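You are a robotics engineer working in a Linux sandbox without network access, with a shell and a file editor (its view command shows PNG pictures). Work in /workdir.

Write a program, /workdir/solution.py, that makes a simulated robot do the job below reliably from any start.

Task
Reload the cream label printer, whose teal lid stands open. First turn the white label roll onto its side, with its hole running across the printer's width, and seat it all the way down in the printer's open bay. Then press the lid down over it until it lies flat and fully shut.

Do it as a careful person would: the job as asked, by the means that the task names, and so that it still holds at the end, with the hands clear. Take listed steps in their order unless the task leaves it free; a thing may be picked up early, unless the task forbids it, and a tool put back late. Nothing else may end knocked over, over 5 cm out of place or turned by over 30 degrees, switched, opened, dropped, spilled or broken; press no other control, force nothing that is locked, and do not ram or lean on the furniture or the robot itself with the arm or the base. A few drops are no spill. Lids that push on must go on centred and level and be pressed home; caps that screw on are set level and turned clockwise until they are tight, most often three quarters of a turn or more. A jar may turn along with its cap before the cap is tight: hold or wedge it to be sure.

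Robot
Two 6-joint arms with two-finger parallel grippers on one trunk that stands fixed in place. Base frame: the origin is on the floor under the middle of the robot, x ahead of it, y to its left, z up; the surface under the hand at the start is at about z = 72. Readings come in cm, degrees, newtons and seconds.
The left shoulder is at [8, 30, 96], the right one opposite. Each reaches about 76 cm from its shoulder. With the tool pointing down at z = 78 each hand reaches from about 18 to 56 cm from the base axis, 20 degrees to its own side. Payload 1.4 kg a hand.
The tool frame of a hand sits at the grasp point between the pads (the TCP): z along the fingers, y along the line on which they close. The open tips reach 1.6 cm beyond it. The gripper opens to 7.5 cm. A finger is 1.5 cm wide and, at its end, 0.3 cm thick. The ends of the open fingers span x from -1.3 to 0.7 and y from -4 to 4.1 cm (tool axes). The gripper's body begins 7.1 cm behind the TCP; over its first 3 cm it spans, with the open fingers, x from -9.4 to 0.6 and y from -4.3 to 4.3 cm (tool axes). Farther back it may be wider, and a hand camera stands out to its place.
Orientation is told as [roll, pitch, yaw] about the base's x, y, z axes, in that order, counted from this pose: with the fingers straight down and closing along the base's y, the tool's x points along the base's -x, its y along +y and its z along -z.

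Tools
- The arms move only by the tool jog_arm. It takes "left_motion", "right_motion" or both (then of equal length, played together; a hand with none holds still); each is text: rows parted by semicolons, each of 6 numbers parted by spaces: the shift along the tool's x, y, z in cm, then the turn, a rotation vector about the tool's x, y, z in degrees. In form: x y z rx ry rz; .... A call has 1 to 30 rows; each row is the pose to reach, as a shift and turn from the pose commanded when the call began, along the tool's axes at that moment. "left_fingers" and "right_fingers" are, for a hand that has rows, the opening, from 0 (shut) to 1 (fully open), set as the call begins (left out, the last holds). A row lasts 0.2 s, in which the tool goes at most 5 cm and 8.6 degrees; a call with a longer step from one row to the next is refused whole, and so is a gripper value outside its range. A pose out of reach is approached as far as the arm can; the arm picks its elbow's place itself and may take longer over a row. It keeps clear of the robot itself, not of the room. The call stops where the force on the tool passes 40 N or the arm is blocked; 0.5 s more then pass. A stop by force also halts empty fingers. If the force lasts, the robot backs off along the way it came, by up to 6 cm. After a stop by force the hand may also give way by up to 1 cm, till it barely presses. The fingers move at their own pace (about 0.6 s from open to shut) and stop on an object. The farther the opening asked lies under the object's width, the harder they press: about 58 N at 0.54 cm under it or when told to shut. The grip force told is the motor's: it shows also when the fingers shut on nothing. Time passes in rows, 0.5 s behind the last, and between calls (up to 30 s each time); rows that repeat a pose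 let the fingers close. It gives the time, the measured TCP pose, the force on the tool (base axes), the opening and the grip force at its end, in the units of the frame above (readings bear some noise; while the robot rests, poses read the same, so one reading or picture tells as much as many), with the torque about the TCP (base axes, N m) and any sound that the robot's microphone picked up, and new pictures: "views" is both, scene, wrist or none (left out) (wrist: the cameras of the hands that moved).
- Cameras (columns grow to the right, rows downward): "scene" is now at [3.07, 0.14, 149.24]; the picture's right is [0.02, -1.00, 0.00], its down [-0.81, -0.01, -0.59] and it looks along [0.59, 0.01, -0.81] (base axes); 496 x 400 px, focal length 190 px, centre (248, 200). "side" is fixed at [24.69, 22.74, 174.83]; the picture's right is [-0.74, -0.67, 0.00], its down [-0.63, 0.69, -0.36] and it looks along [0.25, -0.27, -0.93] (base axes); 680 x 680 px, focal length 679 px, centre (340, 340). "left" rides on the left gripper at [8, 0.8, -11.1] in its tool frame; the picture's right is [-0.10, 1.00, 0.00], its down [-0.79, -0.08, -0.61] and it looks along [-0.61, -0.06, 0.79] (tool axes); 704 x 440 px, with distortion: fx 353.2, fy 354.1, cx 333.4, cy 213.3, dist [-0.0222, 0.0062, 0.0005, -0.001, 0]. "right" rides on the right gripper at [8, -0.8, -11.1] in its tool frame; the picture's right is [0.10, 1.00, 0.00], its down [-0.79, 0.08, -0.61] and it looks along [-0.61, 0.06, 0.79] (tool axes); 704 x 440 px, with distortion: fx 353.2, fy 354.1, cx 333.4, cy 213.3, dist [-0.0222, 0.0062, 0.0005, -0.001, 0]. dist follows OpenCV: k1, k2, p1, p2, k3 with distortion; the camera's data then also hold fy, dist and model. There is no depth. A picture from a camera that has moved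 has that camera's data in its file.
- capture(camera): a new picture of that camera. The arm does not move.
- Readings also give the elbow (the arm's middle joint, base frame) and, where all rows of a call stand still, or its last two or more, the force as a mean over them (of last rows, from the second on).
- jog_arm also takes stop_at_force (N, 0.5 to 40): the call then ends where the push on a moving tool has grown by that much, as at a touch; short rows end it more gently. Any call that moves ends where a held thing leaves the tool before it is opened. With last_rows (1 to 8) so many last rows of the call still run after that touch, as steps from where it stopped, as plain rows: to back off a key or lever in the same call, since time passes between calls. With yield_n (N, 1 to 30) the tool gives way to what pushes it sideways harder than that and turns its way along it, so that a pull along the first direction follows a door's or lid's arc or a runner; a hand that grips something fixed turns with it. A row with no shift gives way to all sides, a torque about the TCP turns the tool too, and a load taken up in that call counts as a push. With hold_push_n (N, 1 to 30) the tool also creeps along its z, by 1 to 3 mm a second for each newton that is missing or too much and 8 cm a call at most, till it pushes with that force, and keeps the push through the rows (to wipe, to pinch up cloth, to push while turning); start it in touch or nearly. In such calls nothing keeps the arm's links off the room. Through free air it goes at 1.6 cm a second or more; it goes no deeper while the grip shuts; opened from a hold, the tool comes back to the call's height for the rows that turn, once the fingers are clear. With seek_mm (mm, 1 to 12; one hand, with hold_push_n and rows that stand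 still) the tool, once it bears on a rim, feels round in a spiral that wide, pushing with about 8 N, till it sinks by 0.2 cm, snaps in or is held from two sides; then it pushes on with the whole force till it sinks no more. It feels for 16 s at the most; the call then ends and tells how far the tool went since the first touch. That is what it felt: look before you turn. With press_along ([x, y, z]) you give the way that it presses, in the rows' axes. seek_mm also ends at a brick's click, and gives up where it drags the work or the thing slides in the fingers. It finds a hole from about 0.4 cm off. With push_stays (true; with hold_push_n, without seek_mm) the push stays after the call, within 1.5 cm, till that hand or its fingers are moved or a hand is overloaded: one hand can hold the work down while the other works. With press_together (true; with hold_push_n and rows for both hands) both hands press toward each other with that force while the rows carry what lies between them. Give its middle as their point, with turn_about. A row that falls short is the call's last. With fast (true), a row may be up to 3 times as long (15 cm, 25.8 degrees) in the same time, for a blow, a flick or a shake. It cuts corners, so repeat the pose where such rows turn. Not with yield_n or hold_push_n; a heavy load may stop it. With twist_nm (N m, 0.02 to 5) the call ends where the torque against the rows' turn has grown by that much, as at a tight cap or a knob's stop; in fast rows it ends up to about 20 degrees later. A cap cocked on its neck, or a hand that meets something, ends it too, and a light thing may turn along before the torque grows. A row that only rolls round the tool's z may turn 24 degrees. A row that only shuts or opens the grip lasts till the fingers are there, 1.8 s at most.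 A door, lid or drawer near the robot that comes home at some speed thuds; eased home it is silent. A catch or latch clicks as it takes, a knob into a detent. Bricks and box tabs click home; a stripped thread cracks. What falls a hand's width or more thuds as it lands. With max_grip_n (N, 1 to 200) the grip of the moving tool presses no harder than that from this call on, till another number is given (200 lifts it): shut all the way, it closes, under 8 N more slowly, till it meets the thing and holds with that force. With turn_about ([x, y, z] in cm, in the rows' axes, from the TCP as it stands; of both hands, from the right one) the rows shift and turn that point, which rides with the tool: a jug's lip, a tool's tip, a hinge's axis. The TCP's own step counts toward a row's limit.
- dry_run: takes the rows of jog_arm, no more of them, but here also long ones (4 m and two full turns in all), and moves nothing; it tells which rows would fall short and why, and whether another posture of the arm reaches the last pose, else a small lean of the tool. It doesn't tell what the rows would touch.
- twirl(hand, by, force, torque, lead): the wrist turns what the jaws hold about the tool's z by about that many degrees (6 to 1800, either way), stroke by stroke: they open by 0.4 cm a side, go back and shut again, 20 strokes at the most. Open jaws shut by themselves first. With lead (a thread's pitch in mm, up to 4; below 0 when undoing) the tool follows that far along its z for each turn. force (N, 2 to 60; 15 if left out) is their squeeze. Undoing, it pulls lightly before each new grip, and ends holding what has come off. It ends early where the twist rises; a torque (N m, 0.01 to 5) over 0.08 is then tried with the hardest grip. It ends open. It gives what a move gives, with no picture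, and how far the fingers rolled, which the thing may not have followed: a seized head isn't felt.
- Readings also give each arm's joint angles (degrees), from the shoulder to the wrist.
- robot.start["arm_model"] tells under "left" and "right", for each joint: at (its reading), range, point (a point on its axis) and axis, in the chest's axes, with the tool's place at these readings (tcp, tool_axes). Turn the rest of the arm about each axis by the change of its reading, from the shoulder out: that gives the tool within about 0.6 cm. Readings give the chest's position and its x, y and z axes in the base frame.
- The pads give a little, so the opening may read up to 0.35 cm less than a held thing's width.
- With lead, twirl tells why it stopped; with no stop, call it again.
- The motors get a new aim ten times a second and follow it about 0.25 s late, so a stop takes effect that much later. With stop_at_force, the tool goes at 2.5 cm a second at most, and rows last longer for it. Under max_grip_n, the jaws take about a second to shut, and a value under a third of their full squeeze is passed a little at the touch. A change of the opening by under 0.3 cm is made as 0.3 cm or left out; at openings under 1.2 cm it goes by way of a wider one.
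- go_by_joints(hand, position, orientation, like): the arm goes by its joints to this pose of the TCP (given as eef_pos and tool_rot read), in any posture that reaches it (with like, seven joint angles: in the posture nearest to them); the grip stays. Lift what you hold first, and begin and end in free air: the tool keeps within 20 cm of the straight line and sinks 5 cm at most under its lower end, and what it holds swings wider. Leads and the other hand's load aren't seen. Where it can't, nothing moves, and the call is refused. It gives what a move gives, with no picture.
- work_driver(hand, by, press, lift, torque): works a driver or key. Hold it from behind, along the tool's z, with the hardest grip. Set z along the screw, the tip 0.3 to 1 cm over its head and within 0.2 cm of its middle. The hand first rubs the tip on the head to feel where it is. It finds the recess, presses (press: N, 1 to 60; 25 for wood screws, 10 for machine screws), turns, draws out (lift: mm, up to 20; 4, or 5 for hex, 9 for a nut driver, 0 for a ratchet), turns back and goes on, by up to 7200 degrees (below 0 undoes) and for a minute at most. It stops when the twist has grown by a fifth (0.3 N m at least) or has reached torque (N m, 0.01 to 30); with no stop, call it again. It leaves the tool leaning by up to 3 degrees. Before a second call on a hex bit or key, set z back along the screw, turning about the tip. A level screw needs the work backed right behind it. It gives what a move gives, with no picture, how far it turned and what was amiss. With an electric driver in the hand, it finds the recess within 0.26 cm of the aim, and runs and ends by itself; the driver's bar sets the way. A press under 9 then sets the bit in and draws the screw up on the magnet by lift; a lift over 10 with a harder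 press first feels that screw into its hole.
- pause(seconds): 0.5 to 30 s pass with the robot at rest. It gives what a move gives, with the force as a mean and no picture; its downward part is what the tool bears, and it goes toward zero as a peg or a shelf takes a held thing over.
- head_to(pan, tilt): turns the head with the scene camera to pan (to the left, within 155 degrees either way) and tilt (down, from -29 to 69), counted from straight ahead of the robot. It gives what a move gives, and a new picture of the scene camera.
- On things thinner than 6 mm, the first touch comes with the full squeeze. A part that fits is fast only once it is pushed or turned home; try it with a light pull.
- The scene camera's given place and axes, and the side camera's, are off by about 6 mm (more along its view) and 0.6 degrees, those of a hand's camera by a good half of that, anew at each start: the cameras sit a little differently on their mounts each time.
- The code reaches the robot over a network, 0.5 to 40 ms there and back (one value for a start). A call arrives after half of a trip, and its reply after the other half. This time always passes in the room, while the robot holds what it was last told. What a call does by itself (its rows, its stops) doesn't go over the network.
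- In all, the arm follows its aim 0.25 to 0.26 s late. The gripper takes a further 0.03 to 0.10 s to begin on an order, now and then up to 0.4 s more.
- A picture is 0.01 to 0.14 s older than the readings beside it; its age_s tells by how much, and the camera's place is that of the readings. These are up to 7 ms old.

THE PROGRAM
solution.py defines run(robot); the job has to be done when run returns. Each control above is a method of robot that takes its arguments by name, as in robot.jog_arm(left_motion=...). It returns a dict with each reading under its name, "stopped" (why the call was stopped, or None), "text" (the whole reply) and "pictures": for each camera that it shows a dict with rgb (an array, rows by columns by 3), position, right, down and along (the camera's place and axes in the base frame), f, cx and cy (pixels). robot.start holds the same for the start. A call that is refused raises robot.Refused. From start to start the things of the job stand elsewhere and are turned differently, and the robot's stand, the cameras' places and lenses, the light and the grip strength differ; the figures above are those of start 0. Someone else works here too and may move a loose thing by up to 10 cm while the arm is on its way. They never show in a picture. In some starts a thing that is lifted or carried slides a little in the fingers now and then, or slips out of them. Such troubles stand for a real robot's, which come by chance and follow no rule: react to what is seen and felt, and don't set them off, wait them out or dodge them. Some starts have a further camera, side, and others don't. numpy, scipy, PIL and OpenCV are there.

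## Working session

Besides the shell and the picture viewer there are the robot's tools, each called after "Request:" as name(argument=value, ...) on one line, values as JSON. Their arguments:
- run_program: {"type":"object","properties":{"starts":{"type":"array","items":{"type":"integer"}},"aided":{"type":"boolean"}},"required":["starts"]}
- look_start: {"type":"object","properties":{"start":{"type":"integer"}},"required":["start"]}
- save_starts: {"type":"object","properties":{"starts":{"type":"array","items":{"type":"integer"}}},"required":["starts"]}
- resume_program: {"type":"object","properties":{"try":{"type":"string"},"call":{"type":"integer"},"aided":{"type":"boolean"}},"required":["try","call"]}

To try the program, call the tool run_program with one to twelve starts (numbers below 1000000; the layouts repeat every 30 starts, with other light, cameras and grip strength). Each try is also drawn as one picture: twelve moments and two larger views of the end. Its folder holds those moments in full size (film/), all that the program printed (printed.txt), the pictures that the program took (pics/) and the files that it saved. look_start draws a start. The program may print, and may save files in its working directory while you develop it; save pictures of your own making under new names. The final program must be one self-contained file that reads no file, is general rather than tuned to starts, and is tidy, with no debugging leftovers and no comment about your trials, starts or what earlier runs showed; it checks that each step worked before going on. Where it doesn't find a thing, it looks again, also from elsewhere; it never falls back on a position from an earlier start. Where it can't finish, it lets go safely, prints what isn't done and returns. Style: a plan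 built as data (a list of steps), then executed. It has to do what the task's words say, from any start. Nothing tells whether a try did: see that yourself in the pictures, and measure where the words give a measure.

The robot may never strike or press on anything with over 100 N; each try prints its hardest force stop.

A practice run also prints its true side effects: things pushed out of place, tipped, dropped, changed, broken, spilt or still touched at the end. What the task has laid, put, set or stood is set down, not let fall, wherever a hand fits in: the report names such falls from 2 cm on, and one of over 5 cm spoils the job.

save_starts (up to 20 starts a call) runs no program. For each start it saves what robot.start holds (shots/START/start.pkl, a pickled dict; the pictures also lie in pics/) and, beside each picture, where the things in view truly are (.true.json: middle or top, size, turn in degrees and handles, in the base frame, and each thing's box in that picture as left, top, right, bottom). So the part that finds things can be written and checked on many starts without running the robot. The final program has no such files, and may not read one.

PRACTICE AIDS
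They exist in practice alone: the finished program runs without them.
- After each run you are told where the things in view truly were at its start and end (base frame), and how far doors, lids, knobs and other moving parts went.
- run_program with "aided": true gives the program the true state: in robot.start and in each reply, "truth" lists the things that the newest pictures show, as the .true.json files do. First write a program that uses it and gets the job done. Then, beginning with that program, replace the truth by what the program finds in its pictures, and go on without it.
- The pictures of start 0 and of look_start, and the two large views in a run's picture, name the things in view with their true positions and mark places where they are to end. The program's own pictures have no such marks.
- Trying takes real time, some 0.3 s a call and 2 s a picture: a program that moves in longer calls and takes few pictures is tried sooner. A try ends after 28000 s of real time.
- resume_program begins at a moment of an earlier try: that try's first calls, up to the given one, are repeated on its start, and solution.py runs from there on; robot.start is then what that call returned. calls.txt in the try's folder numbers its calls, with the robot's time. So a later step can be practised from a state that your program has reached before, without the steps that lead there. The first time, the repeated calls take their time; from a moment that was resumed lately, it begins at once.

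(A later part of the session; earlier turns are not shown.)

```bash
cd /workdir && wc -l src/*.py dev/inj.py dev/dbg.py && cat src/a_head.py src/b_view.py src/c_shapes.py
```

```text
  104 src/a_head.py
  142 src/b_view.py
  101 src/c_shapes.py
  144 src/d_find.py
   51 src/e_chain.py
  174 src/f_arm.py
  456 src/g_job.py
   61 src/h_plan.py
   33 dev/inj.py
   74 dev/dbg.py
 1340 total
"""Reload the label printer: lay the roll on its side, seat it in the bay, press the lid shut.

The roll is wider than the grippers open, so the right hand takes it by its wall (one finger in
the core) and lays it down. The left hand then takes it by its two end faces, lowers it into the
bay and shuts the lid. Things are found by fitting their known shapes to edges in the pictures.
Units: cm, degrees, newtons. Poses are 4 x 4 matrices in the base frame.
"""
from collections import namedtuple
from contextlib import suppress

import cv2
import numpy as np
from scipy.spatial.transform import Rotation

TABLE_Z = 72.0
ROLL_RADIUS, ROLL_LENGTH, CORE_RADIUS, HOLE_RADIUS = 4.0, 7.2, 1.42, 1.25

# The printer's frame: origin on the table under its middle, x toward its back, z up.
DECK_Z, DECK_FRONT, DECK_BACK, DECK_SIDE = 8.5, -10.0, 13.0, 7.5
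BAY_FRONT, BAY_BACK, BAY_SIDE, BAY_FLOOR = 0.5, 10.5, 4.0, 1.2
BUTTON = np.array([-6.2, -4.2, 9.7])
HINGE = np.array([13.2, 0.0, 8.6])
LID_START, LID_LENGTH, LID_DEPTH, LID_OPEN = 0.5, 15.0, 3.0, 100.0
TAB_END, TAB_SIDE, TAB_Z = 17.0, 3.0, 2.1

PLATE_FRONT, PLATE_Z = 16.5, 86.3  # the plate that the robot's arms stand on
FULL_OPENING = 7.5
TRAVEL_Z = TABLE_Z + 17.0
FINGERTIP = np.array([0.5, 0.0, 1.6])  # the tips' lowest corner when the tool leans out, in the tool frame

X, Y, Z = np.eye(3)


# ---------------------------------------------------------------- geometry

def unit(v):
    return v / np.maximum(np.linalg.norm(v, axis=-1, keepdims=True), 1e-9)


def turn(vector):
    """Rotation matrix of a rotation vector in degrees."""
    return Rotation.from_rotvec(np.asarray(vector, float), degrees=True).as_matrix()


def turn_between(a, b):
    """Rotation vector (degrees, base axes) that takes the axes of pose a to those of pose b."""
    return Rotation.from_matrix(b[:3, :3] @ a[:3, :3].T).as_rotvec(degrees=True)


def frame(position, axes=np.eye(3)):
    pose = np.eye(4)
    pose[:3, :3], pose[:3, 3] = axes, position
    return pose


def place(pose, points):
    return np.asarray(points, float) @ pose[:3, :3].T + pose[:3, 3]


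def relative(pose, points):
    """Base-frame points in the frame of the pose."""
    return (np.asarray(points, float) - pose[:3, 3]) @ pose[:3, :3]


def shifted(pose, offset):
    return frame(pose[:3, 3] + offset, pose[:3, :3])


def raised(pose, z):
    """The pose, lifted to that height if it is lower."""
    return shifted(pose, max(z - pose[2, 3], 0) * Z)


def nudged(pose, step):
    """The pose shifted by step[:3] and turned about its own origin by step[3:] (base axes)."""
    return frame(pose[:3, 3] + step[:3], turn(step[3:]) @ pose[:3, :3])


def difference(a, b):
    """The step by which nudged takes pose a to pose b."""
    return np.r_[b[:3, 3] - a[:3, 3], turn_between(a, b)]


def tool_axes(roll=0.0, pitch=0.0, yaw=0.0):
    """The tool's axes for an orientation as the robot tells it."""
    return Rotation.from_euler("xyz", [roll, pitch, yaw], degrees=True).as_matrix() @ np.diag([-1.0, 1, -1])


def tool_at(point, axes, own_point=FINGERTIP):
    """The tool pose that brings a point of the tool to a place."""
    return frame(point - axes @ own_point, axes)


def box(low, high):
    return np.array([[x, y, z] for x in (low[0], high[0]) for y in (low[1], high[1]) for z in (low[2], high[2])])


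def heading(v):
    return np.degrees(np.arctan2(v[1], v[0]))


def angle_between(a, b):
    return np.degrees(np.arccos(np.clip(unit(a) @ unit(b), -1, 1)))


# ---------------------------------------------------------------- pictures and edge fitting

class View:
    """One picture with its camera. Pixels marked in `blocked` are not used."""

    def __init__(self, picture, pose=None):
        self.rgb = cv2.GaussianBlur(picture["rgb"].astype(np.float32), (0, 0), 0.7)
        self.gray = self.rgb.mean(axis=2)
        self.pose = camera_pose(picture) if pose is None else pose
        self.focal = np.array([picture["f"], picture.get("fy", picture["f"])])
        self.centre = np.array([picture["cx"], picture["cy"]]) - 0.5
        self.dist = np.asarray(picture.get("dist", np.zeros(5)), float)
        self.blocked = np.zeros(self.gray.shape, np.uint8)

    @property
    def eye(self):
        return self.pose[:3, 3]

    def project(self, points):
        """Pixels of base-frame points; those behind or far beside the camera land off the picture."""
        local = relative(self.pose, points)
        depth = np.maximum(local[..., 2], 0.5)
        x, y = np.clip(local[..., 0] / depth, -2.5, 2.5), np.clip(local[..., 1] / depth, -2.5, 2.5)
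        k1, k2, p1, p2, k3 = self.dist
        r2 = x * x + y * y
        radial = 1 + r2 * (k1 + r2 * (k2 + r2 * k3))
        bent = np.stack([x * radial + 2 * p1 * x * y + p2 * (r2 + 2 * x * x),
                         y * radial + 2 * p2 * x * y + p1 * (r2 + 2 * y * y)], axis=-1)
        return bent * self.focal + self.centre

    def lookup(self, image, pixels):
        """Nearest pixel values, and whether each pixel is in the picture and not blocked."""
        rows, columns = self.gray.shape
        u, v = np.rint(pixels[..., 0]).astype(int), np.rint(pixels[..., 1]).astype(int)
        inside = (u >= 2) & (u < columns - 2) & (v >= 2) & (v < rows - 2)
        u, v = u * inside, v * inside
        return image[v, u], inside & (self.blocked[v, u] == 0)

    def block(self, points, margin=3):
        """Marks the convex body with these corners as standing in the way."""
        hull = cv2.convexHull(np.rint(self.project(points)).astype(np.int32))
        cv2.fillConvexPoly(self.blocked, hull, 1)
        cv2.polylines(self.blocked, [hull], True, 1, 2 * margin)

    def on_plane(self, pixels, z):
        """Where the rays through these pixels come down to that height (without the lens's distortion)."""
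        flat = (pixels - self.centre) / self.focal
        rays = flat @ self.pose[:3, :2].T + self.pose[:3, 2]
        return self.eye + rays * (z - self.eye[2]) / np.minimum(rays[..., 2:], -0.05)

    def block_plate(self):
        """Marks what the robot's own plate hides."""
        if self.eye[2] > PLATE_Z:
            pixels = np.dstack(np.indices(self.gray.shape)[::-1])
            self.blocked[self.on_plane(pixels, PLATE_Z)[..., 0] < PLATE_FRONT] = 1


def camera_pose(picture):
    axes = np.column_stack([picture["right"], picture["down"], picture["along"]])
    return frame(picture["position"], Rotation.from_matrix(axes).as_matrix())


def edge(a, b, brighter=None, spacing=0.35):
    """Rows of (point, direction, brighter side) along a straight edge; no side if it isn't known."""
    a, b = np.asarray(a, float), np.asarray(b, float)
    count = max(2, int(np.linalg.norm(b - a) / spacing))
    points = a + ((np.arange(count) + 0.5) / count)[:, None] * (b - a)
    side = np.zeros(3) if brighter is None else np.asarray(brighter, float)
    return np.hstack([points, np.tile(np.r_[unit(b - a), side], (count, 1))])


def arc(radius, z, angles, brighter=0):
    """The same along a circle about the z axis; brighter is +1 for outside and -1 for inside."""
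    out = np.column_stack([np.cos(angles), np.sin(angles), 0 * angles])
    return np.hstack([radius * out + z * Z, np.cross(Z, out), brighter * out])


def projected_edges(view, pose, edges):
    """Points, pixels, picture normals and the expected sign of the slope along those normals."""
    points = place(pose, edges[:, :3])
    pixels = view.project(points)
    along = unit(view.project(points + 0.05 * edges[:, 3:6] @ pose[:3, :3].T) - pixels)
    normals = np.column_stack([-along[:, 1], along[:, 0]])
    toward = view.project(points + 0.05 * edges[:, 6:] @ pose[:3, :3].T) - pixels
    return points, pixels, normals, np.sign((toward * normals).sum(axis=1))


def edge_offsets(view, pixels, normals, signs, reach):
    """How far along each normal the best brightness step lies, and a weight (0 if there is none)."""
    steps = np.arange(-reach - 2, reach + 2.1, 0.5)
    line = pixels[:, None] + steps[None, :, None] * normals[:, None]
    along = np.column_stack([normals[:, 1], -normals[:, 0]])[:, None]
    profile = 0
    for aside in (-1.5, 0, 1.5):
        grid = (line + aside * along).astype(np.float32)
        profile = profile + cv2.remap(view.gray, grid[..., 0], grid[..., 1], cv2.INTER_LINEAR) / 3
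    usable = view.lookup(view.gray, line)[1]
    slope = (profile[:, 4:] - profile[:, :-4]) / 2
    slope = np.where(signs[:, None] == 0, np.abs(slope), slope * signs[:, None])
    left, middle, right = slope[:, :-2], slope[:, 1:-1], slope[:, 2:]
    peak = (middle > left) & (middle >= right) & (middle > 1.2) & usable[:, :-6] & usable[:, 6:]
    steps = steps[3:-3]
    merit = np.where(peak, np.sqrt(np.abs(middle)) * np.exp(-0.5 * (steps / reach) ** 2), 0)
    rows, best = np.arange(len(pixels)), merit.argmax(axis=1)
    left, middle, right = left[rows, best], middle[rows, best], right[rows, best]
    fine = 0.25 * (right - left) / np.maximum(2 * middle - left - right, 1e-3)
    weight = np.where(peak[rows, best], np.minimum(middle / 6, 1), 0)
    return steps[best] + np.clip(fine, -0.25, 0.25), weight


def fit_edges(view, outline, pose, slack, reaches=(8, 5, 3, 2, 2), expected=None):
    """Aligns a shape with the picture.

    outline(eye) gives the shape's edges as seen from a point in its own frame; slack tells how
    far (cm, degrees; base axes) the pose may lie from the expected one. Returns the pose, the
    share of the edge points in view that lie on an edge of the picture, and their number.
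    """
    expected = pose if expected is None else expected
    stiffness = 1 / np.asarray(slack, float) ** 2
    share, seen = 0.0, 0
    for reach in reaches:
        edges = outline(relative(pose, view.eye))
        points, pixels, normals, signs = projected_edges(view, pose, edges)
        keep = view.lookup(view.gray, pixels)[1]
        seen = int(keep.sum())
        if seen < 8:
            return pose, 0.0, seen
        points, pixels, normals, signs = points[keep], pixels[keep], normals[keep], signs[keep]
        offsets, weights = edge_offsets(view, pixels, normals, signs, reach)
        slide = np.column_stack([((view.project(points + 0.01 * axis) - pixels) * normals).sum(axis=1)
                                 for axis in (X, Y, Z)]) / 0.01
        jacobian = np.hstack([slide, np.radians(np.cross(points - pose[:3, 3], slide))])
        pull, step = difference(pose, expected), np.zeros(6)
        for scale in np.geomspace(reach, max(0.5, reach / 5), 5):
            w = weights / (1 + ((offsets - jacobian @ step) / scale) ** 2) ** 2
            step = np.linalg.solve((jacobian.T * w) @ jacobian + np.diag(stiffness),
                                   (jacobian.T * w) @ offsets + stiffness * pull)
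        pose = nudged(pose, step)
        share = float(np.mean((weights > 0.25) & (np.abs(offsets - jacobian @ step) < 1.0)))
    return pose, share, seen


# ---------------------------------------------------------------- shapes

def finger_edges(opening):
    """The outline of both fingers as the hand's camera sees it, in the tool frame."""
    edges = []
    for side in (-1, 1):
        def corner(x, out, z):
            return [x, side * (opening / 2 + out), z]
        back = [corner(0.5, 0.33, 1.55), corner(0.5, 0.77, -1.05), corner(0.5, 2.0, -4.0)]
        pad = [corner(0.4, 0, 1.42), corner(-0.55, 0, 1.42), corner(-1.72, 0, 0), corner(-3.3, 0, -2.45)]
        edges += [edge(a, b, side * Y, 0.15) for a, b in zip(back, back[1:])]
        edges += [edge(a, b, -side * Y, 0.15) for a, b in zip(pad, pad[1:])]
        edges.append(edge(corner(0.5, 0.05, 1.52), corner(0.5, 0.25, 1.6), Z, 0.06))
    return np.vstack(edges)


def gripper_bodies(opening):
    """Convex parts that cover the fingers and the gripper's body, in the tool frame."""
    bodies = [[[x, y, z] for x in (-9.4, 0.7) for y in (-6.5, 6.5) for z in (-6.1, -8)]]
    levels = [(1.6, -0.6, 0.33), (-1.05, -2.5, 0.8), (-6.2, -5.9, 3.0)]  # z, far edge, thickness
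    for side in (-1, 1):
        for pair in zip(levels, levels[1:]):
            bodies.append([[x, side * (opening / 2 + out), z]
                           for z, far, thick in pair for x in (0.55, far) for out in (0, thick)])
    return bodies


def roll_edges(eye, count=72):
    """The roll's visible edges; its frame has the origin in its middle and z along its hole."""
    half, bearing = ROLL_LENGTH / 2, np.arctan2(eye[1], eye[0])
    limb = np.arccos(min(ROLL_RADIUS / np.hypot(eye[0], eye[1]), 1))
    around = np.linspace(-np.pi, np.pi, count, endpoint=False)
    edges = []
    for end in (-1, 1):
        face_shows = end * eye[2] > half
        angles = around if face_shows else around[np.abs(around) < limb]
        edges.append(arc(ROLL_RADIUS, end * half, bearing + angles))
        if end * eye[2] - half > 0.3 * np.linalg.norm(eye):
            edges.append(arc(CORE_RADIUS, end * half, around[::2], brighter=1))
    for angle in (bearing - limb, bearing + limb):
        out = ROLL_RADIUS * np.array([np.cos(angle), np.sin(angle), 0])
        edges.append(edge(out - half * Z, out + half * Z, spacing=2 * np.pi * ROLL_RADIUS / count))
    return np.vstack(edges)


def roll_body(count=24):
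    around = np.linspace(0, 2 * np.pi, count, endpoint=False)
    return np.vstack([arc(ROLL_RADIUS, z, around)[:, :3] for z in (-ROLL_LENGTH / 2, ROLL_LENGTH / 2)])


def lid_frame(angle):
    """The lid in the printer's frame: x from its hinge to its free edge, z out of its top."""
    return frame(HINGE, turn(angle * Y) @ np.diag([-1.0, -1, 1]))


def moved_edges(pose, edges):
    axes = pose[:3, :3].T
    return np.hstack([place(pose, edges[:, :3]), edges[:, 3:6] @ axes, edges[:, 6:] @ axes])


def deck_edges(eye):
    """Edges of the printer's front deck, which the lid never covers."""
    z, back = DECK_Z, -2.5
    edges = [edge([DECK_FRONT, -DECK_SIDE, z], [DECK_FRONT, DECK_SIDE, z], X)]
    edges += [edge([DECK_FRONT, s * DECK_SIDE, z], [back, s * DECK_SIDE, z], -s * Y) for s in (-1, 1)]
    display = [[-7.4, -0.9, z], [-5.0, -0.9, z], [-5.0, 6.1, z], [-7.4, 6.1, z]]
    edges += [edge(display[i], display[(i + 1) % 4], out) for i, out in enumerate((-Y, X, Y, -X))]
    return np.vstack(edges)


def printer_edges(eye):
    """The visible edges of the printer with its lid open."""
    z = DECK_Z
    edges = [deck_edges(eye), edge([BAY_FRONT, -BAY_SIDE, z], [BAY_FRONT, BAY_SIDE, z], -X),
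             edge([BAY_BACK, -BAY_SIDE, z], [BAY_BACK, BAY_SIDE, z], X),
             edge([DECK_BACK, -DECK_SIDE, z], [DECK_BACK, DECK_SIDE, z], -X)]
    for s in (-1, 1):
        edges.append(edge([-2.5, s * DECK_SIDE, z], [DECK_BACK, s * DECK_SIDE, z], -s * Y))
        edges.append(edge([BAY_FRONT, s * BAY_SIDE, z], [BAY_BACK, s * BAY_SIDE, z], s * Y))
    rim = [edge([LID_START, -DECK_SIDE, 0], [LID_START, DECK_SIDE, 0], -X)]
    rim += [edge([LID_START, s * DECK_SIDE, 0], [LID_LENGTH, s * DECK_SIDE, 0], s * Y)
            for s in (-1, 1) if -s * eye[1] < DECK_SIDE]
    rim += [edge([LID_LENGTH + 0.8, s * TAB_SIDE, TAB_Z], [TAB_END, s * TAB_SIDE, TAB_Z], s * Y, 0.15)
            for s in (-1, 1)]
    return np.vstack(edges + [moved_edges(lid_frame(LID_OPEN), np.vstack(rim))])


def lid_front_edges(eye):
    """The edge between the lid's top and its front, in the lid's frame."""
    return edge([LID_LENGTH, -DECK_SIDE, LID_DEPTH], [LID_LENGTH, DECK_SIDE, LID_DEPTH], -X, 0.2)


def seated_roll_edges(printer, roll):
    """The outline of a roll in the bay, without the parts that the deck hides."""
    def outline(eye):
        edges = roll_edges(eye, 144)
        points, seen_from = relative(printer, place(roll, edges[:, :3])), relative(printer, place(roll, eye))
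        rise = np.maximum(DECK_Z - points[:, 2], 0) / (seen_from[2] - points[:, 2])
        return edges[points[:, 0] + rise * (seen_from[0] - points[:, 0]) > BAY_FRONT + 0.5]
    return outline
```

```bash
cd /workdir && cat src/d_find.py src/e_chain.py
```

```text
# ---------------------------------------------------------------- finding things

def slope_field(view, distance):
    """Brightness slopes, squashed to below 1 and blurred to a third of a cm at that distance."""
    sigma = max(0.33 * view.focal[0] / distance, 0.8)
    smooth = cv2.GaussianBlur(np.log(view.gray + 30), (0, 0), sigma)
    slopes = np.dstack(np.gradient(smooth)[::-1]) * sigma
    return slopes / (np.linalg.norm(slopes, axis=2, keepdims=True) + 0.025)


def edge_match(view, slopes, pose, edges, offsets):
    """How well the edges lie on those of the picture, for each shift of the pose (0 to 1)."""
    points, _, normals, signs = projected_edges(view, pose, edges)
    found, usable = view.lookup(slopes, view.project(points + offsets[:, None]))
    across = (found * normals).sum(axis=2)
    along = np.abs(found[..., 0] * normals[:, 1] - found[..., 1] * normals[:, 0])
    match = np.clip(np.where(signs == 0, np.abs(across), across * signs) - along, 0, 1)
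    return np.where(usable, match, 0.2).mean(axis=1)


def grid(half_x, half_y, step):
    xs, ys = (np.arange(-(half // step), half // step + 1) * step for half in (half_x, half_y))
    return np.array([[x, y, 0.0] for x in xs for y in ys])


def locate(view, outline, guess, spread, slack):
    """Looks for a shape up to `spread` cm across the line of sight from a guess, and fits it.

    Returns its pose and the share of its edges in view that the picture bears out.
    """
    sight = guess[:3, 3] - view.eye
    across = unit(np.cross(view.pose[:3, 1], sight))
    offsets = grid(spread, spread, 0.3) @ np.array([across, np.cross(unit(sight), across), unit(sight)])
    slopes, starts = slope_field(view, np.linalg.norm(sight)), [guess]
    for spin, nod, _ in grid(1, 1, 1) * 0.7 * slack[5]:
        pose = nudged(guess, np.r_[0, 0, 0, spin * unit(sight) + nod * across])
        match = edge_match(view, slopes, pose, outline(relative(pose, view.eye)), offsets)
        starts.append(shifted(pose, offsets[match.argmax()]))
    fits = [fit_edges(view, outline, pose, slack, (12, 8, 5, 3, 2, 2), expected=guess) for pose in starts]

    def merit(fit):
        surprise = np.sum((difference(guess, fit[0]) / slack) ** 2)
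        return fit[1] ** 2 * np.sqrt(fit[2]) / (1 + 0.02 * surprise)

    pose, share, seen = max(fits, key=merit)
    return pose, share if seen >= 35 else 0.0


def find_printer(view):
    """Tries each green spot as the print button. Returns the printer's pose or None."""
    red, green, blue = np.moveaxis(view.rgb, 2, 0)
    spots = (green - np.maximum(red, blue) > 0.15 * green + 4) & (view.blocked == 0)
    _, _, stats, middles = cv2.connectedComponentsWithStats(spots.astype(np.uint8))
    best, best_match, slopes = None, 0.38, None
    for area, middle in zip(stats[1:, cv2.CC_STAT_AREA], middles[1:]):
        button = view.on_plane(middle, TABLE_Z + BUTTON[2])
        distance = np.linalg.norm(button - view.eye)
        size = np.sqrt(area) * distance / view.focal[0]
        if not (0.8 < size < 3.5 and 15 < button[0] < 70 and abs(button[1]) < 50):
            continue
        slopes = slope_field(view, distance) if slopes is None else slopes
        for yaw in range(-60, 61, 3):
            axes = turn(yaw * Z)
            pose, offsets = frame(button - axes @ BUTTON, axes), grid(0.8, 0.8, 0.4)
            match = edge_match(view, slopes, pose, printer_edges(relative(pose, view.eye))[::2], offsets)
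            if match.max() > best_match:
                best, best_match = shifted(pose, offsets[match.argmax()]), match.max()
    return best


def resting_roll(x, y, yaw=None, ground=TABLE_Z):
    """The pose of a roll at rest: upright, or lying with its hole in that direction."""
    if yaw is None:
        return frame([x, y, ground + ROLL_LENGTH / 2])
    return frame([x, y, ground + ROLL_RADIUS], turn(yaw * Z) @ turn(90 * Y))


def is_upright(roll):
    return abs(roll[2, 2]) > 0.7


def levelled(roll):
    """The roll's axes, turned the least so that it stands or lies level."""
    hole = roll[:3, 2]
    level = np.sign(hole[2]) * Z if is_upright(roll) else hole * [1, 1, 0]
    return turn(unit(np.cross(hole, level)) * angle_between(hole, level)) @ roll[:3, :3]


def roll_surface(roll, eye):
    """Points of the roll's paper that face both the light above and the eye."""
    around = np.linspace(0, 2 * np.pi, 18, endpoint=False)
    if is_upright(roll):
        top = np.sign(roll[2, 2]) * ROLL_LENGTH / 2
        return place(roll, np.vstack([arc(r, top, around[::2])[:, :3] for r in (2.3, 3.2)]))
    points = place(roll, np.vstack([arc(ROLL_RADIUS, z, around)[:, :3] for z in (-2.5, 0, 2.5)]))
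    normals = unit(np.cross(np.cross(roll[:3, 2], points - roll[:3, 3]), roll[:3, 2]))
    return points[(normals[:, 2] > 0.45) & ((normals * unit(eye - points)).sum(axis=1) > 0.4)]


def paleness(view):
    """How much each pixel looks like white paper (0 to 1)."""
    tint = view.rgb / (view.gray[..., None] + 10)
    free = view.blocked == 0
    colour = np.linalg.norm(tint - np.median(tint[free], axis=0), axis=2)
    light = view.gray / min(np.percentile(view.gray[free], 99), 235)
    return np.clip((light - 0.4) / 0.25, 0, 1) * np.clip((0.32 - colour) / 0.1, 0, 1)


def paper_match(view, pale, roll, offsets):
    """How pale the roll's surface is in the picture, for each shift of its pose."""
    found, usable = view.lookup(pale, view.project(roll_surface(roll, view.eye) + offsets[:, None]))
    return (found * usable).sum(axis=1) / np.maximum(usable.sum(axis=1), 0.6 * usable.shape[1] + 1)


def hole_match(view, roll, offsets):
    """How dark the hole of an upright roll is against its paper (0 to 1), for each shift of its pose."""
    paper = view.lookup(view.gray, view.project(roll_surface(roll, view.eye) + offsets[:, None]))[0]
    hole = view.lookup(view.gray, view.project(roll[:3, 3] + ROLL_LENGTH / 2 * Z + offsets))[0]
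    return np.clip(1.5 - 2 * hole / (np.median(paper, axis=1) + 1), 0, 1)


def search_roll(view, middle, half_size, ground=TABLE_Z):
    """Places round `middle` that look like the resting roll, as (match, pose), best first."""
    distance = np.linalg.norm(np.r_[middle[:2], ground + ROLL_RADIUS] - view.eye)
    slopes, pale = slope_field(view, distance), paleness(view)
    offsets, found = grid(3.1, 3.1, 0.5), []
    for tile in grid(half_size[0] + 3, half_size[1] + 3, 6.5):
        for yaw in (None, *range(0, 180, 12)):
            roll = resting_roll(middle[0] + tile[0], middle[1] + tile[1], yaw, ground)
            paper = paper_match(view, pale, roll, offsets)
            likely = paper > 0.7
            if likely.any():
                edges = roll_edges(relative(roll, view.eye), 36)
                match = edge_match(view, slopes, roll, edges, offsets[likely]) * paper[likely]
                if yaw is None:
                    match *= 0.7 + 0.8 * hole_match(view, roll, offsets[likely])
                found.append((match.max(), shifted(roll, offsets[likely][match.argmax()])))
    distinct = []
    for match, roll in sorted(found, key=lambda item: -item[0])[:60]:
        if all(np.linalg.norm(roll[:3, 3] - other[:3, 3]) > 3 for _, other in distinct):
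            distinct.append((match, roll))
    return distinct


# ---------------------------------------------------------------- the arms

class Chain:
    """An arm's joints, built from the robot's own model of it."""

    def __init__(self, start, side):
        model = start["arm_model"][side]
        chest = frame(start["chest position"], np.transpose(start["chest axes"]))
        ranges = np.array(model["range"])
        self.used = np.flatnonzero(ranges[:, 1] > ranges[:, 0])
        self.low, self.high = ranges[self.used].T
        self.zero = np.array(model["at"])[self.used]
        self.points = place(chest, model["point"])[self.used]
        self.axes = unit(np.array(model["axis"]) @ chest[:3, :3].T)[self.used]
        axes = Rotation.from_matrix(np.transpose(model["tool_axes"])).as_matrix()
        self.tool = chest @ frame(model["tcp"], axes)

    def forward(self, angles):
        """The tool's pose, its motion per radian of each joint, and the joints' places."""
        link, points, axes = np.eye(4), [], []
        turns = turn(self.axes * (angles - self.zero)[:, None])
        for point, axis, joint in zip(self.points, self.axes, turns):
            points.append(place(link, point))
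            axes.append(link[:3, :3] @ axis)
            link = link @ frame(point - joint @ point, joint)
        tool = link @ self.tool
        return tool, np.vstack([np.cross(axes, tool[:3, 3] - points).T, np.transpose(axes)]), points

    def solve(self, pose, angles):
        """Joint angles near the given ones that reach the pose, or None."""
        weights = np.array([1, 1, 1, 15, 15, 15.0])
        for _ in range(25):
            tool, jacobian, _ = self.forward(angles)
            error = difference(tool, pose) * np.r_[1, 1, 1, np.radians([1, 1, 1])] * weights
            if np.linalg.norm(error) < 0.05:
                return angles
            jacobian = jacobian * weights[:, None]
            step = np.degrees(np.linalg.solve(jacobian.T @ jacobian + 0.2 * np.eye(6), jacobian.T @ error))
            angles = np.clip(angles + step * min(1, 25 / np.abs(step).max()), self.low, self.high)
        return None

    def leeway(self, poses):
        """The least room (degrees) that the joints keep to their limits at these poses; -1 if out of reach."""
        angles, room = self.zero, 90.0
        for pose in poses:
            angles = self.solve(pose, angles)
            if angles is None:
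                return -1.0
            room = min(room, (angles - self.low).min(), (self.high - angles).min())
        return room
```

```bash
cd /workdir && cat src/f_arm.py src/h_plan.py dev/inj.py dev/dbg.py
```

```text
class Setback(Exception):
    """A step did not work out; the message says what was seen or felt."""


def between(a, b, stride, sweep):
    """Evenly spaced poses from a (left out) to b, at most `stride` cm and `sweep` degrees apart."""
    step = difference(a, b)
    count = max(1, int(np.ceil(max(np.linalg.norm(step[:3]) / stride, np.linalg.norm(step[3:]) / sweep))))
    return [nudged(a, step * k / count) for k in range(1, count + 1)]


class Arm:
    """One soft arm. `aim` is the pose commanded, `pose` the best guess of where the tool is."""

    def __init__(self, robot, readings, side):
        self.robot, self.readings, self.side = robot, readings, side
        self.chain = Chain(readings, side)
        self.shoulder = self.chain.points[0]
        self.twist = np.eye(3)  # how the true tool is turned against the one that is read
        self.aim, self.aim_is_exact = self.pose, False
        self.inward = -np.sign(self.shoulder[1])  # the sign of y that points to the other arm
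        self.parked = frame([34, self.shoulder[1] - 6 * self.inward, TABLE_Z + 21], tool_axes())
        self.mount = np.linalg.inv(self.pose) @ camera_pose(readings["pictures"][side])
        self.calibrated = False
        self.calibrate(readings["pictures"][side])

    def reading(self, name):
        return self.readings[f"{self.side}_{name}"]

    @property
    def pose(self):
        return frame(self.reading("eef_pos"), tool_axes(*self.reading("tool_rot")) @ self.twist)

    @property
    def opening(self):
        return self.reading("gripper_width")

    @property
    def holding(self):
        return self.opening > 2 and self.reading("finger_force") > 10

    def leeway(self, *poses):
        return self.chain.leeway([pose @ frame(np.zeros(3), self.twist.T) for pose in poses])

    def reaches(self, *poses):
        """Whether the robot finds a way through these poses, with room to spare toward its own body."""
        poses = [shifted(pose, -1.5 * X) for pose in (raised(poses[0], TRAVEL_Z), *poses)]
        return "fall short" not in self.robot.dry_run(**self.motion(poses))["text"]

    def sees(self, point, pose):
        """Whether the camera, with the tool at this pose, looks past the robot's plate to the point."""
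        eye = place(pose, self.mount[:3, 3])
        share = np.clip((eye[2] - PLATE_Z) / (eye[2] - point[2]), 0, 1)
        return eye[0] + share * (point[0] - eye[0]) > PLATE_FRONT + 0.5

    def bodies(self):
        """Convex bodies that cover the arm as it stands."""
        joints = self.chain.forward(np.array(self.reading("joint angles"))[self.chain.used])[2]
        joints = joints[1:] + [place(self.pose, -8 * Z)]
        cube = box([-3.5] * 3, [3.5] * 3)
        return ([np.vstack([a + cube, b + cube]) for a, b in zip(joints, joints[1:])]
                + [place(self.pose, body) for body in gripper_bodies(self.opening)])

    def calibrate(self, picture):
        """Finds how the camera sits on the hand from where it shows the fingers."""
        view = View(picture, self.mount)
        fingers, share, _ = fit_edges(view, lambda eye: finger_edges(self.opening), np.eye(4),
                                      [0.3] * 6, (20, 14, 8, 5, 3, 2, 2))
        if share > 0.6:
            self.mount, self.calibrated = np.linalg.inv(fingers) @ self.mount, True

    def look(self):
        picture = self.robot.capture(camera=self.side)["pictures"][self.side]
        if not self.calibrated:
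            self.calibrate(picture)
        view = View(picture, self.pose @ self.mount)
        for body in gripper_bodies(self.opening):
            view.block(place(self.pose, body))
        view.block_plate()
        return view

    def straighten(self, seen, axes):
        """Corrects the twist so that a thing seen has the given axes. Returns its corrected pose."""
        held = np.linalg.inv(self.pose) @ seen
        change = self.pose[:3, :3].T @ axes @ held[:3, :3].T
        if Rotation.from_matrix(self.twist @ change).magnitude() < np.radians(15):
            self.twist = self.twist @ change
            self.aim = self.aim @ frame(np.zeros(3), change)
        return frame(place(self.pose, held[:3, 3]), axes)

    def motion(self, aims):
        """The rows that command these poses, as an argument for the robot."""
        untwist = frame(np.zeros(3), self.twist.T)
        steps = [np.linalg.inv(self.aim @ untwist) @ aim @ untwist for aim in aims]
        rows = [" ".join(f"{v:.3f}" for v in difference(np.eye(4), step)) for step in steps]
        return {f"{self.side}_motion": ";".join(rows)}

    def jog(self, aims, opening=None):
        """Commands these poses, one a row. Returns whether all were within reach."""
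        options = {} if opening is None else {f"{self.side}_fingers": opening / FULL_OPENING}
        for first in range(0, len(aims), 30):
            batch = aims[first:first + 30]
            reply = self.robot.jog_arm(**self.motion(batch), **options)
            self.readings.update(reply)
            self.aim = batch[-1]
            if reply["stopped"] or "out of reach" in reply["text"]:
                self.aim, self.aim_is_exact = self.pose, False
                if reply["stopped"]:
                    raise Setback(f"the {self.side} arm was stopped ({reply['stopped']})")
                return False
        return True

    def move(self, *poses, stride=3.0, opening=None):
        """Goes through the poses on straight lines, without making up for the arm's softness.

        A pose out of reach is passed over. Returns whether the last one was reached.
        """
        aims = [aim for a, b in zip((self.aim, *poses), poses) for aim in between(a, b, stride, 6)]
        if self.jog(aims + aims[-1:], opening):
            return True
        if len(poses) > 1:
            gaps = [np.linalg.norm(difference(self.pose, pose) * [3, 3, 3, 1, 1, 1]) for pose in poses[:-1]]
            return self.move(*poses[np.argmin(gaps) + 1:], stride=stride)
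        if np.linalg.norm(poses[0][:3, 3] - self.pose[:3, 3]) > 3:
            raise Setback(f"the {self.side} arm doesn't reach far enough")
        return False

    def travel(self, goal, opening=None):
        """Takes the empty hand to a pose, keeping it well over the things on the table."""
        if self.aim[2, 3] < TRAVEL_Z - 2:
            self.move(raised(self.aim, TRAVEL_Z))
        if not self.aim_is_exact:
            here = self.pose
            with suppress(self.robot.Refused):
                self.readings.update(self.robot.go_by_joints(
                    hand=self.side, position=self.reading("eef_pos"), orientation=self.reading("tool_rot"),
                    like=self.reading("joint angles")))
                self.aim, self.aim_is_exact = here, True
        self.move(raised(goal, TRAVEL_Z), goal, opening=opening)

    def grip(self, opening):
        self.jog([self.aim] * 4, opening)

    def settle(self, goal, slack=0.1, tries=5):
        """Corrects the aim until the tool is at the goal (in free air)."""
        for attempt in range(tries):
            error = difference(self.pose, goal)
            if np.all(np.abs(error[:3]) < slack) and np.linalg.norm(error[3:]) < 0.8:
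                break
            self.move(nudged(self.aim, error * (1.0 if attempt == 0 else 0.8)), stride=1.5)

    def lower(self, goal, stride, across=None, give=0.9):
        """Sinks to the goal in short strides, keeping in line with it (closely so along `across`).

        Ends early where something holds the tool up by `give` cm. Returns the height left.
        """
        free_lag, waited, misses = self.pose[2, 3] - self.aim[2, 3] + 1.5, 0, 0
        friction_lag = -0.6 if self.holding else 0.3  # how far a freely sinking tool stays over its aim at least
        for _ in range(80):
            error = difference(self.pose, goal)
            if error[2] > -0.1 or self.pose[2, 3] - self.aim[2, 3] > max(free_lag, friction_lag) + give:
                break
            step = 0.7 * error
            astray = across is not None and abs(error[:3] @ across) > 0.07 and waited < 4
            waited = waited + 1 if astray else 0
            step[2] = 0 if astray else max(error[2], -stride)
            height = self.pose[2, 3]
            misses += not self.move(nudged(self.aim, step), stride=1.0)
            if misses > 3:
                raise Setback(f"the {self.side} arm doesn't reach down far enough")
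            if not astray and height - self.pose[2, 3] > -0.6 * step[2]:
                free_lag = self.pose[2, 3] - self.aim[2, 3]
        return self.pose[2, 3] - goal[2, 3]

# ---------------------------------------------------------------- the plan

Step = namedtuple("Step", "name action needed fall_back")


def always(job):
    return True


def roll_stands(job):
    return not job.seated and is_upright(job.roll)


def roll_lies_far(job):
    return not job.seated and not is_upright(job.roll) and job.arm is job.right


def roll_is_out(job):
    return not job.seated


PLAN = [
    Step("find the printer", Job.find_printer, always, "find the printer"),
    Step("find the roll", Job.find_roll, roll_is_out, "find the roll"),
    Step("fetch the roll", Job.fetch_roll, roll_lies_far, "find the roll"),
    Step("take the roll by its wall", Job.take_by_wall, roll_stands, "find the roll"),
    Step("lay the roll on its side", Job.lay_down, roll_stands, "find the roll"),
    Step("find the bay", Job.find_bay, roll_is_out, "find the printer"),
    Step("find the roll again", Job.find_roll, roll_is_out, "find the roll"),
    Step("check that the roll lies on its side", Job.check_lying, roll_is_out, "fetch the roll"),
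    Step("take the roll by its ends", Job.take_by_ends, roll_is_out, "find the roll"),
    Step("lower the roll into the bay", Job.put_in_bay, roll_is_out, "find the roll"),
    Step("check that the roll is seated", Job.check_seat, roll_is_out, "find the roll"),
    Step("swing the lid down", Job.swing_lid, always, "swing the lid down"),
    Step("press the lid shut", Job.press_lid, always, "swing the lid down"),
    Step("check that the lid lies flat", Job.check_lid, always, "swing the lid down"),
    Step("take the hands away", Job.park, always, "take the hands away"),
]
MOST_SETBACKS = 6


def run(robot):
    job = Job(robot)
    names = [step.name for step in PLAN]
    index = setbacks = 0
    while index < len(PLAN):
        step = PLAN[index]
        try:
            if step.needed(job):
                step.action(job)
            index += 1
        except (Setback, robot.Refused) as trouble:
            print(f"Could not {step.name}: {trouble}.")
            setbacks += 1
            job.let_go()
            if setbacks > MOST_SETBACKS:
                print("Not done: " + "; ".join(names[index:]) + ".")
                return
            index = names.index(step.fall_back)
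    print("The roll is seated and the lid is shut.")
# ---- fault injection (development only)
import os,re
_m=re.search(r'start(\d+)',os.getcwd()); _F=(int(_m.group(1))//30)%10 if _m else -1
_p('cwd',os.getcwd(),'fault',_F)
_done=[]
def _drop(arm):
    _done.append(1); _p('   ** INJECT drop at',arm.pose[:3,3]); arm.jog([arm.aim]*3,7.5 if arm.opening>4 else 5.5); arm.jog([arm.aim]*3); arm.aim,arm.aim_is_exact=arm.pose,False
    raise Setback('injected drop')
_carry=Job.carry
def _cw(self,goal):
    if not _done and self.arm is self.left and _F in (0,1,2,3,4):
        arm=self.arm; mid=self.hold[:3,3]
        h=self.printer[2,3]+DECK_Z+4.2+ROLL_RADIUS
        up=lambda p: shifted(p,max(h-place(p,mid)[2],0)*Z)
        a=up(arm.aim); arm.move(a,stride=2)
        share={0:0,1:0.62,2:0.8,3:0.92,4:1}[_F]
        if share: arm.move(nudged(a,share*difference(a,up(goal))),stride=2)
        _drop(arm)
    _carry(self,goal)
    if not _done and self.arm is self.right and _F in (5,6):
        arm=self.arm; arm.move(nudged(arm.aim,np.r_[0,-2,0.5,{5:40,6:62}[_F],0,0])); _drop(arm)
Job.carry=_cw
_hi=Job.home_in
def _hw(self,grip,opening):
    if not _done and (_F==7 and self.arm is self.right or _F==8 and self.arm is self.left):
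        _done.append(1); self.roll=shifted(self.roll,[-3,-8,0] if _F==7 else [2,6,0]); _p('   ** INJECT wrong roll')
    _hi(self,grip,opening)
Job.home_in=_hw
_lc=Job.leave_core
def _lcw(self):
    _lc(self)
    if _F==9 and not _done: _done.append(1); self.printer=shifted(self.printer,[-5,8,0]); _p('   ** INJECT wrong printer')
Job.leave_core=_lcw
# ---- development tracing
np.set_printoptions(precision=2,suppress=True,linewidth=200)
_log=open('trace.txt','w'); _state={'n':0,'truth':{}, 'job':None}
def _p(*a): print(*a,file=_log); _log.flush()
_locate=locate
def locate(view,outline,guess,spread,slack):
    P,sh=_locate(view,outline,guess,spread,slack)
    nm=getattr(outline,'__name__','?')
    T=_state['truth'].get('label printer' if 'printer' in nm or 'deck' in nm else 'label roll',{})
    _p(f'   locate #{_state["n"]} {nm} share {sh:.2f} at',P[:3,3],'moved',difference(guess,P),'true',T.get('centre'),T.get('yaw'),T.get('tilt'))
    im=view.rgb[...,::-1].clip(0,255).astype(np.uint8).copy()
    E=outline(relative(P,view.eye)); px=view.project(place(P,E[:,:3])); ok=view.lookup(view.gray,px)[1]
    for u in px[ok]: cv2.circle(im,(int(u[0]+.5),int(u[1]+.5)),1,(0,0,255),-1)
    cv2.putText(im,f'{_state["n"]} {nm} {sh:.2f}',(4,18),0,.6,(0,255,255),2)
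    cv2.imwrite(f'fit{_state["n"]:03d}.jpg',im); _state['n']+=1
    return P,sh
_lower=Arm.lower
def _lw(self,goal,*a,**k):
    c=_state.get('calls',0); r=_lower(self,goal,*a,**k)
    _p(f'   lower left {r:.2f} calls {_state["calls"]-c} err',difference(self.pose,goal),'lag',difference(self.pose,self.aim)[:3]); return r
Arm.lower=_lw
_lp=Job.laying_place
def _lpw(self):
    r=_lp(self); _p('   spot',relative(self.printer,r[0]),r[1]); return r
Job.laying_place=_lpw
_cg=Job.choose_grip
def _cgw(self,roll):
    r=_cg(self,roll); _p('   grip for',roll[:3,3],'up' if is_upright(roll) else heading(roll[:3,2]),r and (r[0].side,Rotation.from_matrix(r[1][:3,:3]@np.diag([-1,1,-1])).as_euler('xyz',degrees=True).round())); return r
Job.choose_grip=_cgw
_jl=open('jog.txt','w'); _jog=Arm.jog
def _jw(self,aims,opening=None):
    try: return _jog(self,aims,opening)
    finally: print(_state['calls'],self.side,len(aims),self.pose[:3,3],'lag',difference(self.pose,self.aim),'F',self.reading('ft_force'),'w',self.opening,file=_jl,flush=True)
Arm.jog=_jw
_shr=Job.see_held_roll
def _shw(self,*a):
    h=self.hold.copy(); v=_shr(self,*a); d=difference(h,self.hold)
    if np.linalg.norm(d[:3])>0.3 or np.linalg.norm(d[3:])>6: _p('   ** slid',_state['calls'],d)
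    return v
Job.see_held_roll=_shw
_str=Job.straddle
def _stw(self,level):
    _str(self,level); _p('   straddle err',difference(self.arm.pose,level),'lag',difference(self.arm.pose,self.arm.aim))
Job.straddle=_stw
class _Spy:
    def __init__(s,r): s._r=r; s.start=r.start; s.Refused=r.Refused; _state['calls']=0
    def __getattr__(s,n):
        f=getattr(s._r,n)
        def g(**k):
            r=f(**k); _state['calls']+=1
            for t in r.get('truth') or []:
                o=_state['truth'].get(t['name']); _state['truth'][t['name']]=t
                if o and 'centre' in t and 'centre' in o and np.linalg.norm(np.subtract(o['centre'],t['centre']))>1.5 and t['name'] in('label roll','label printer','red cull tub','pulp punnet','scrubbing brush','sponge'):
                    j=_state['job']
                    if t['name']!='label roll' or not (j and (j.left.holding or j.right.holding)): _p('   ** MOVED',_state['calls'],t['name'],o['centre'],'->',t['centre'],t.get('yaw'),t.get('tilt'))
            if n=='dry_run':
                if 'fall short' in r['text']: _p('   dry',r['text'][:130].replace('\n',' '))
                return r
            for key in r:
                if 'out of reach' in key: _p('   !! SHORT',_state['calls'],r[key])
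            if r.get('stopped') or r.get('heard'): _p('   !!',_state['calls'],n,r.get('stopped'),r.get('heard'),r['text'][:200].replace('\n',' ') if r.get('stopped') else '')
            return r
        return g
def _wrap(st):
    def act(job):
        _state['job']=job
        _p('==',st.name,'call',_state['calls'],'t',job.readings['clock'])
        try: st.action(job)
        except Setback as e: _p('   SETBACK',e,'call',_state['calls']); raise
        finally: _p('   w',job.left.opening,job.right.opening,'twist',*[difference(np.eye(4),frame([0,0,0],a.twist))[3:] for a in(job.left,job.right)])
    return st._replace(action=act)
PLAN=[_wrap(s) for s in PLAN]
_run=run
def run(robot): _run(_Spy(robot))
```

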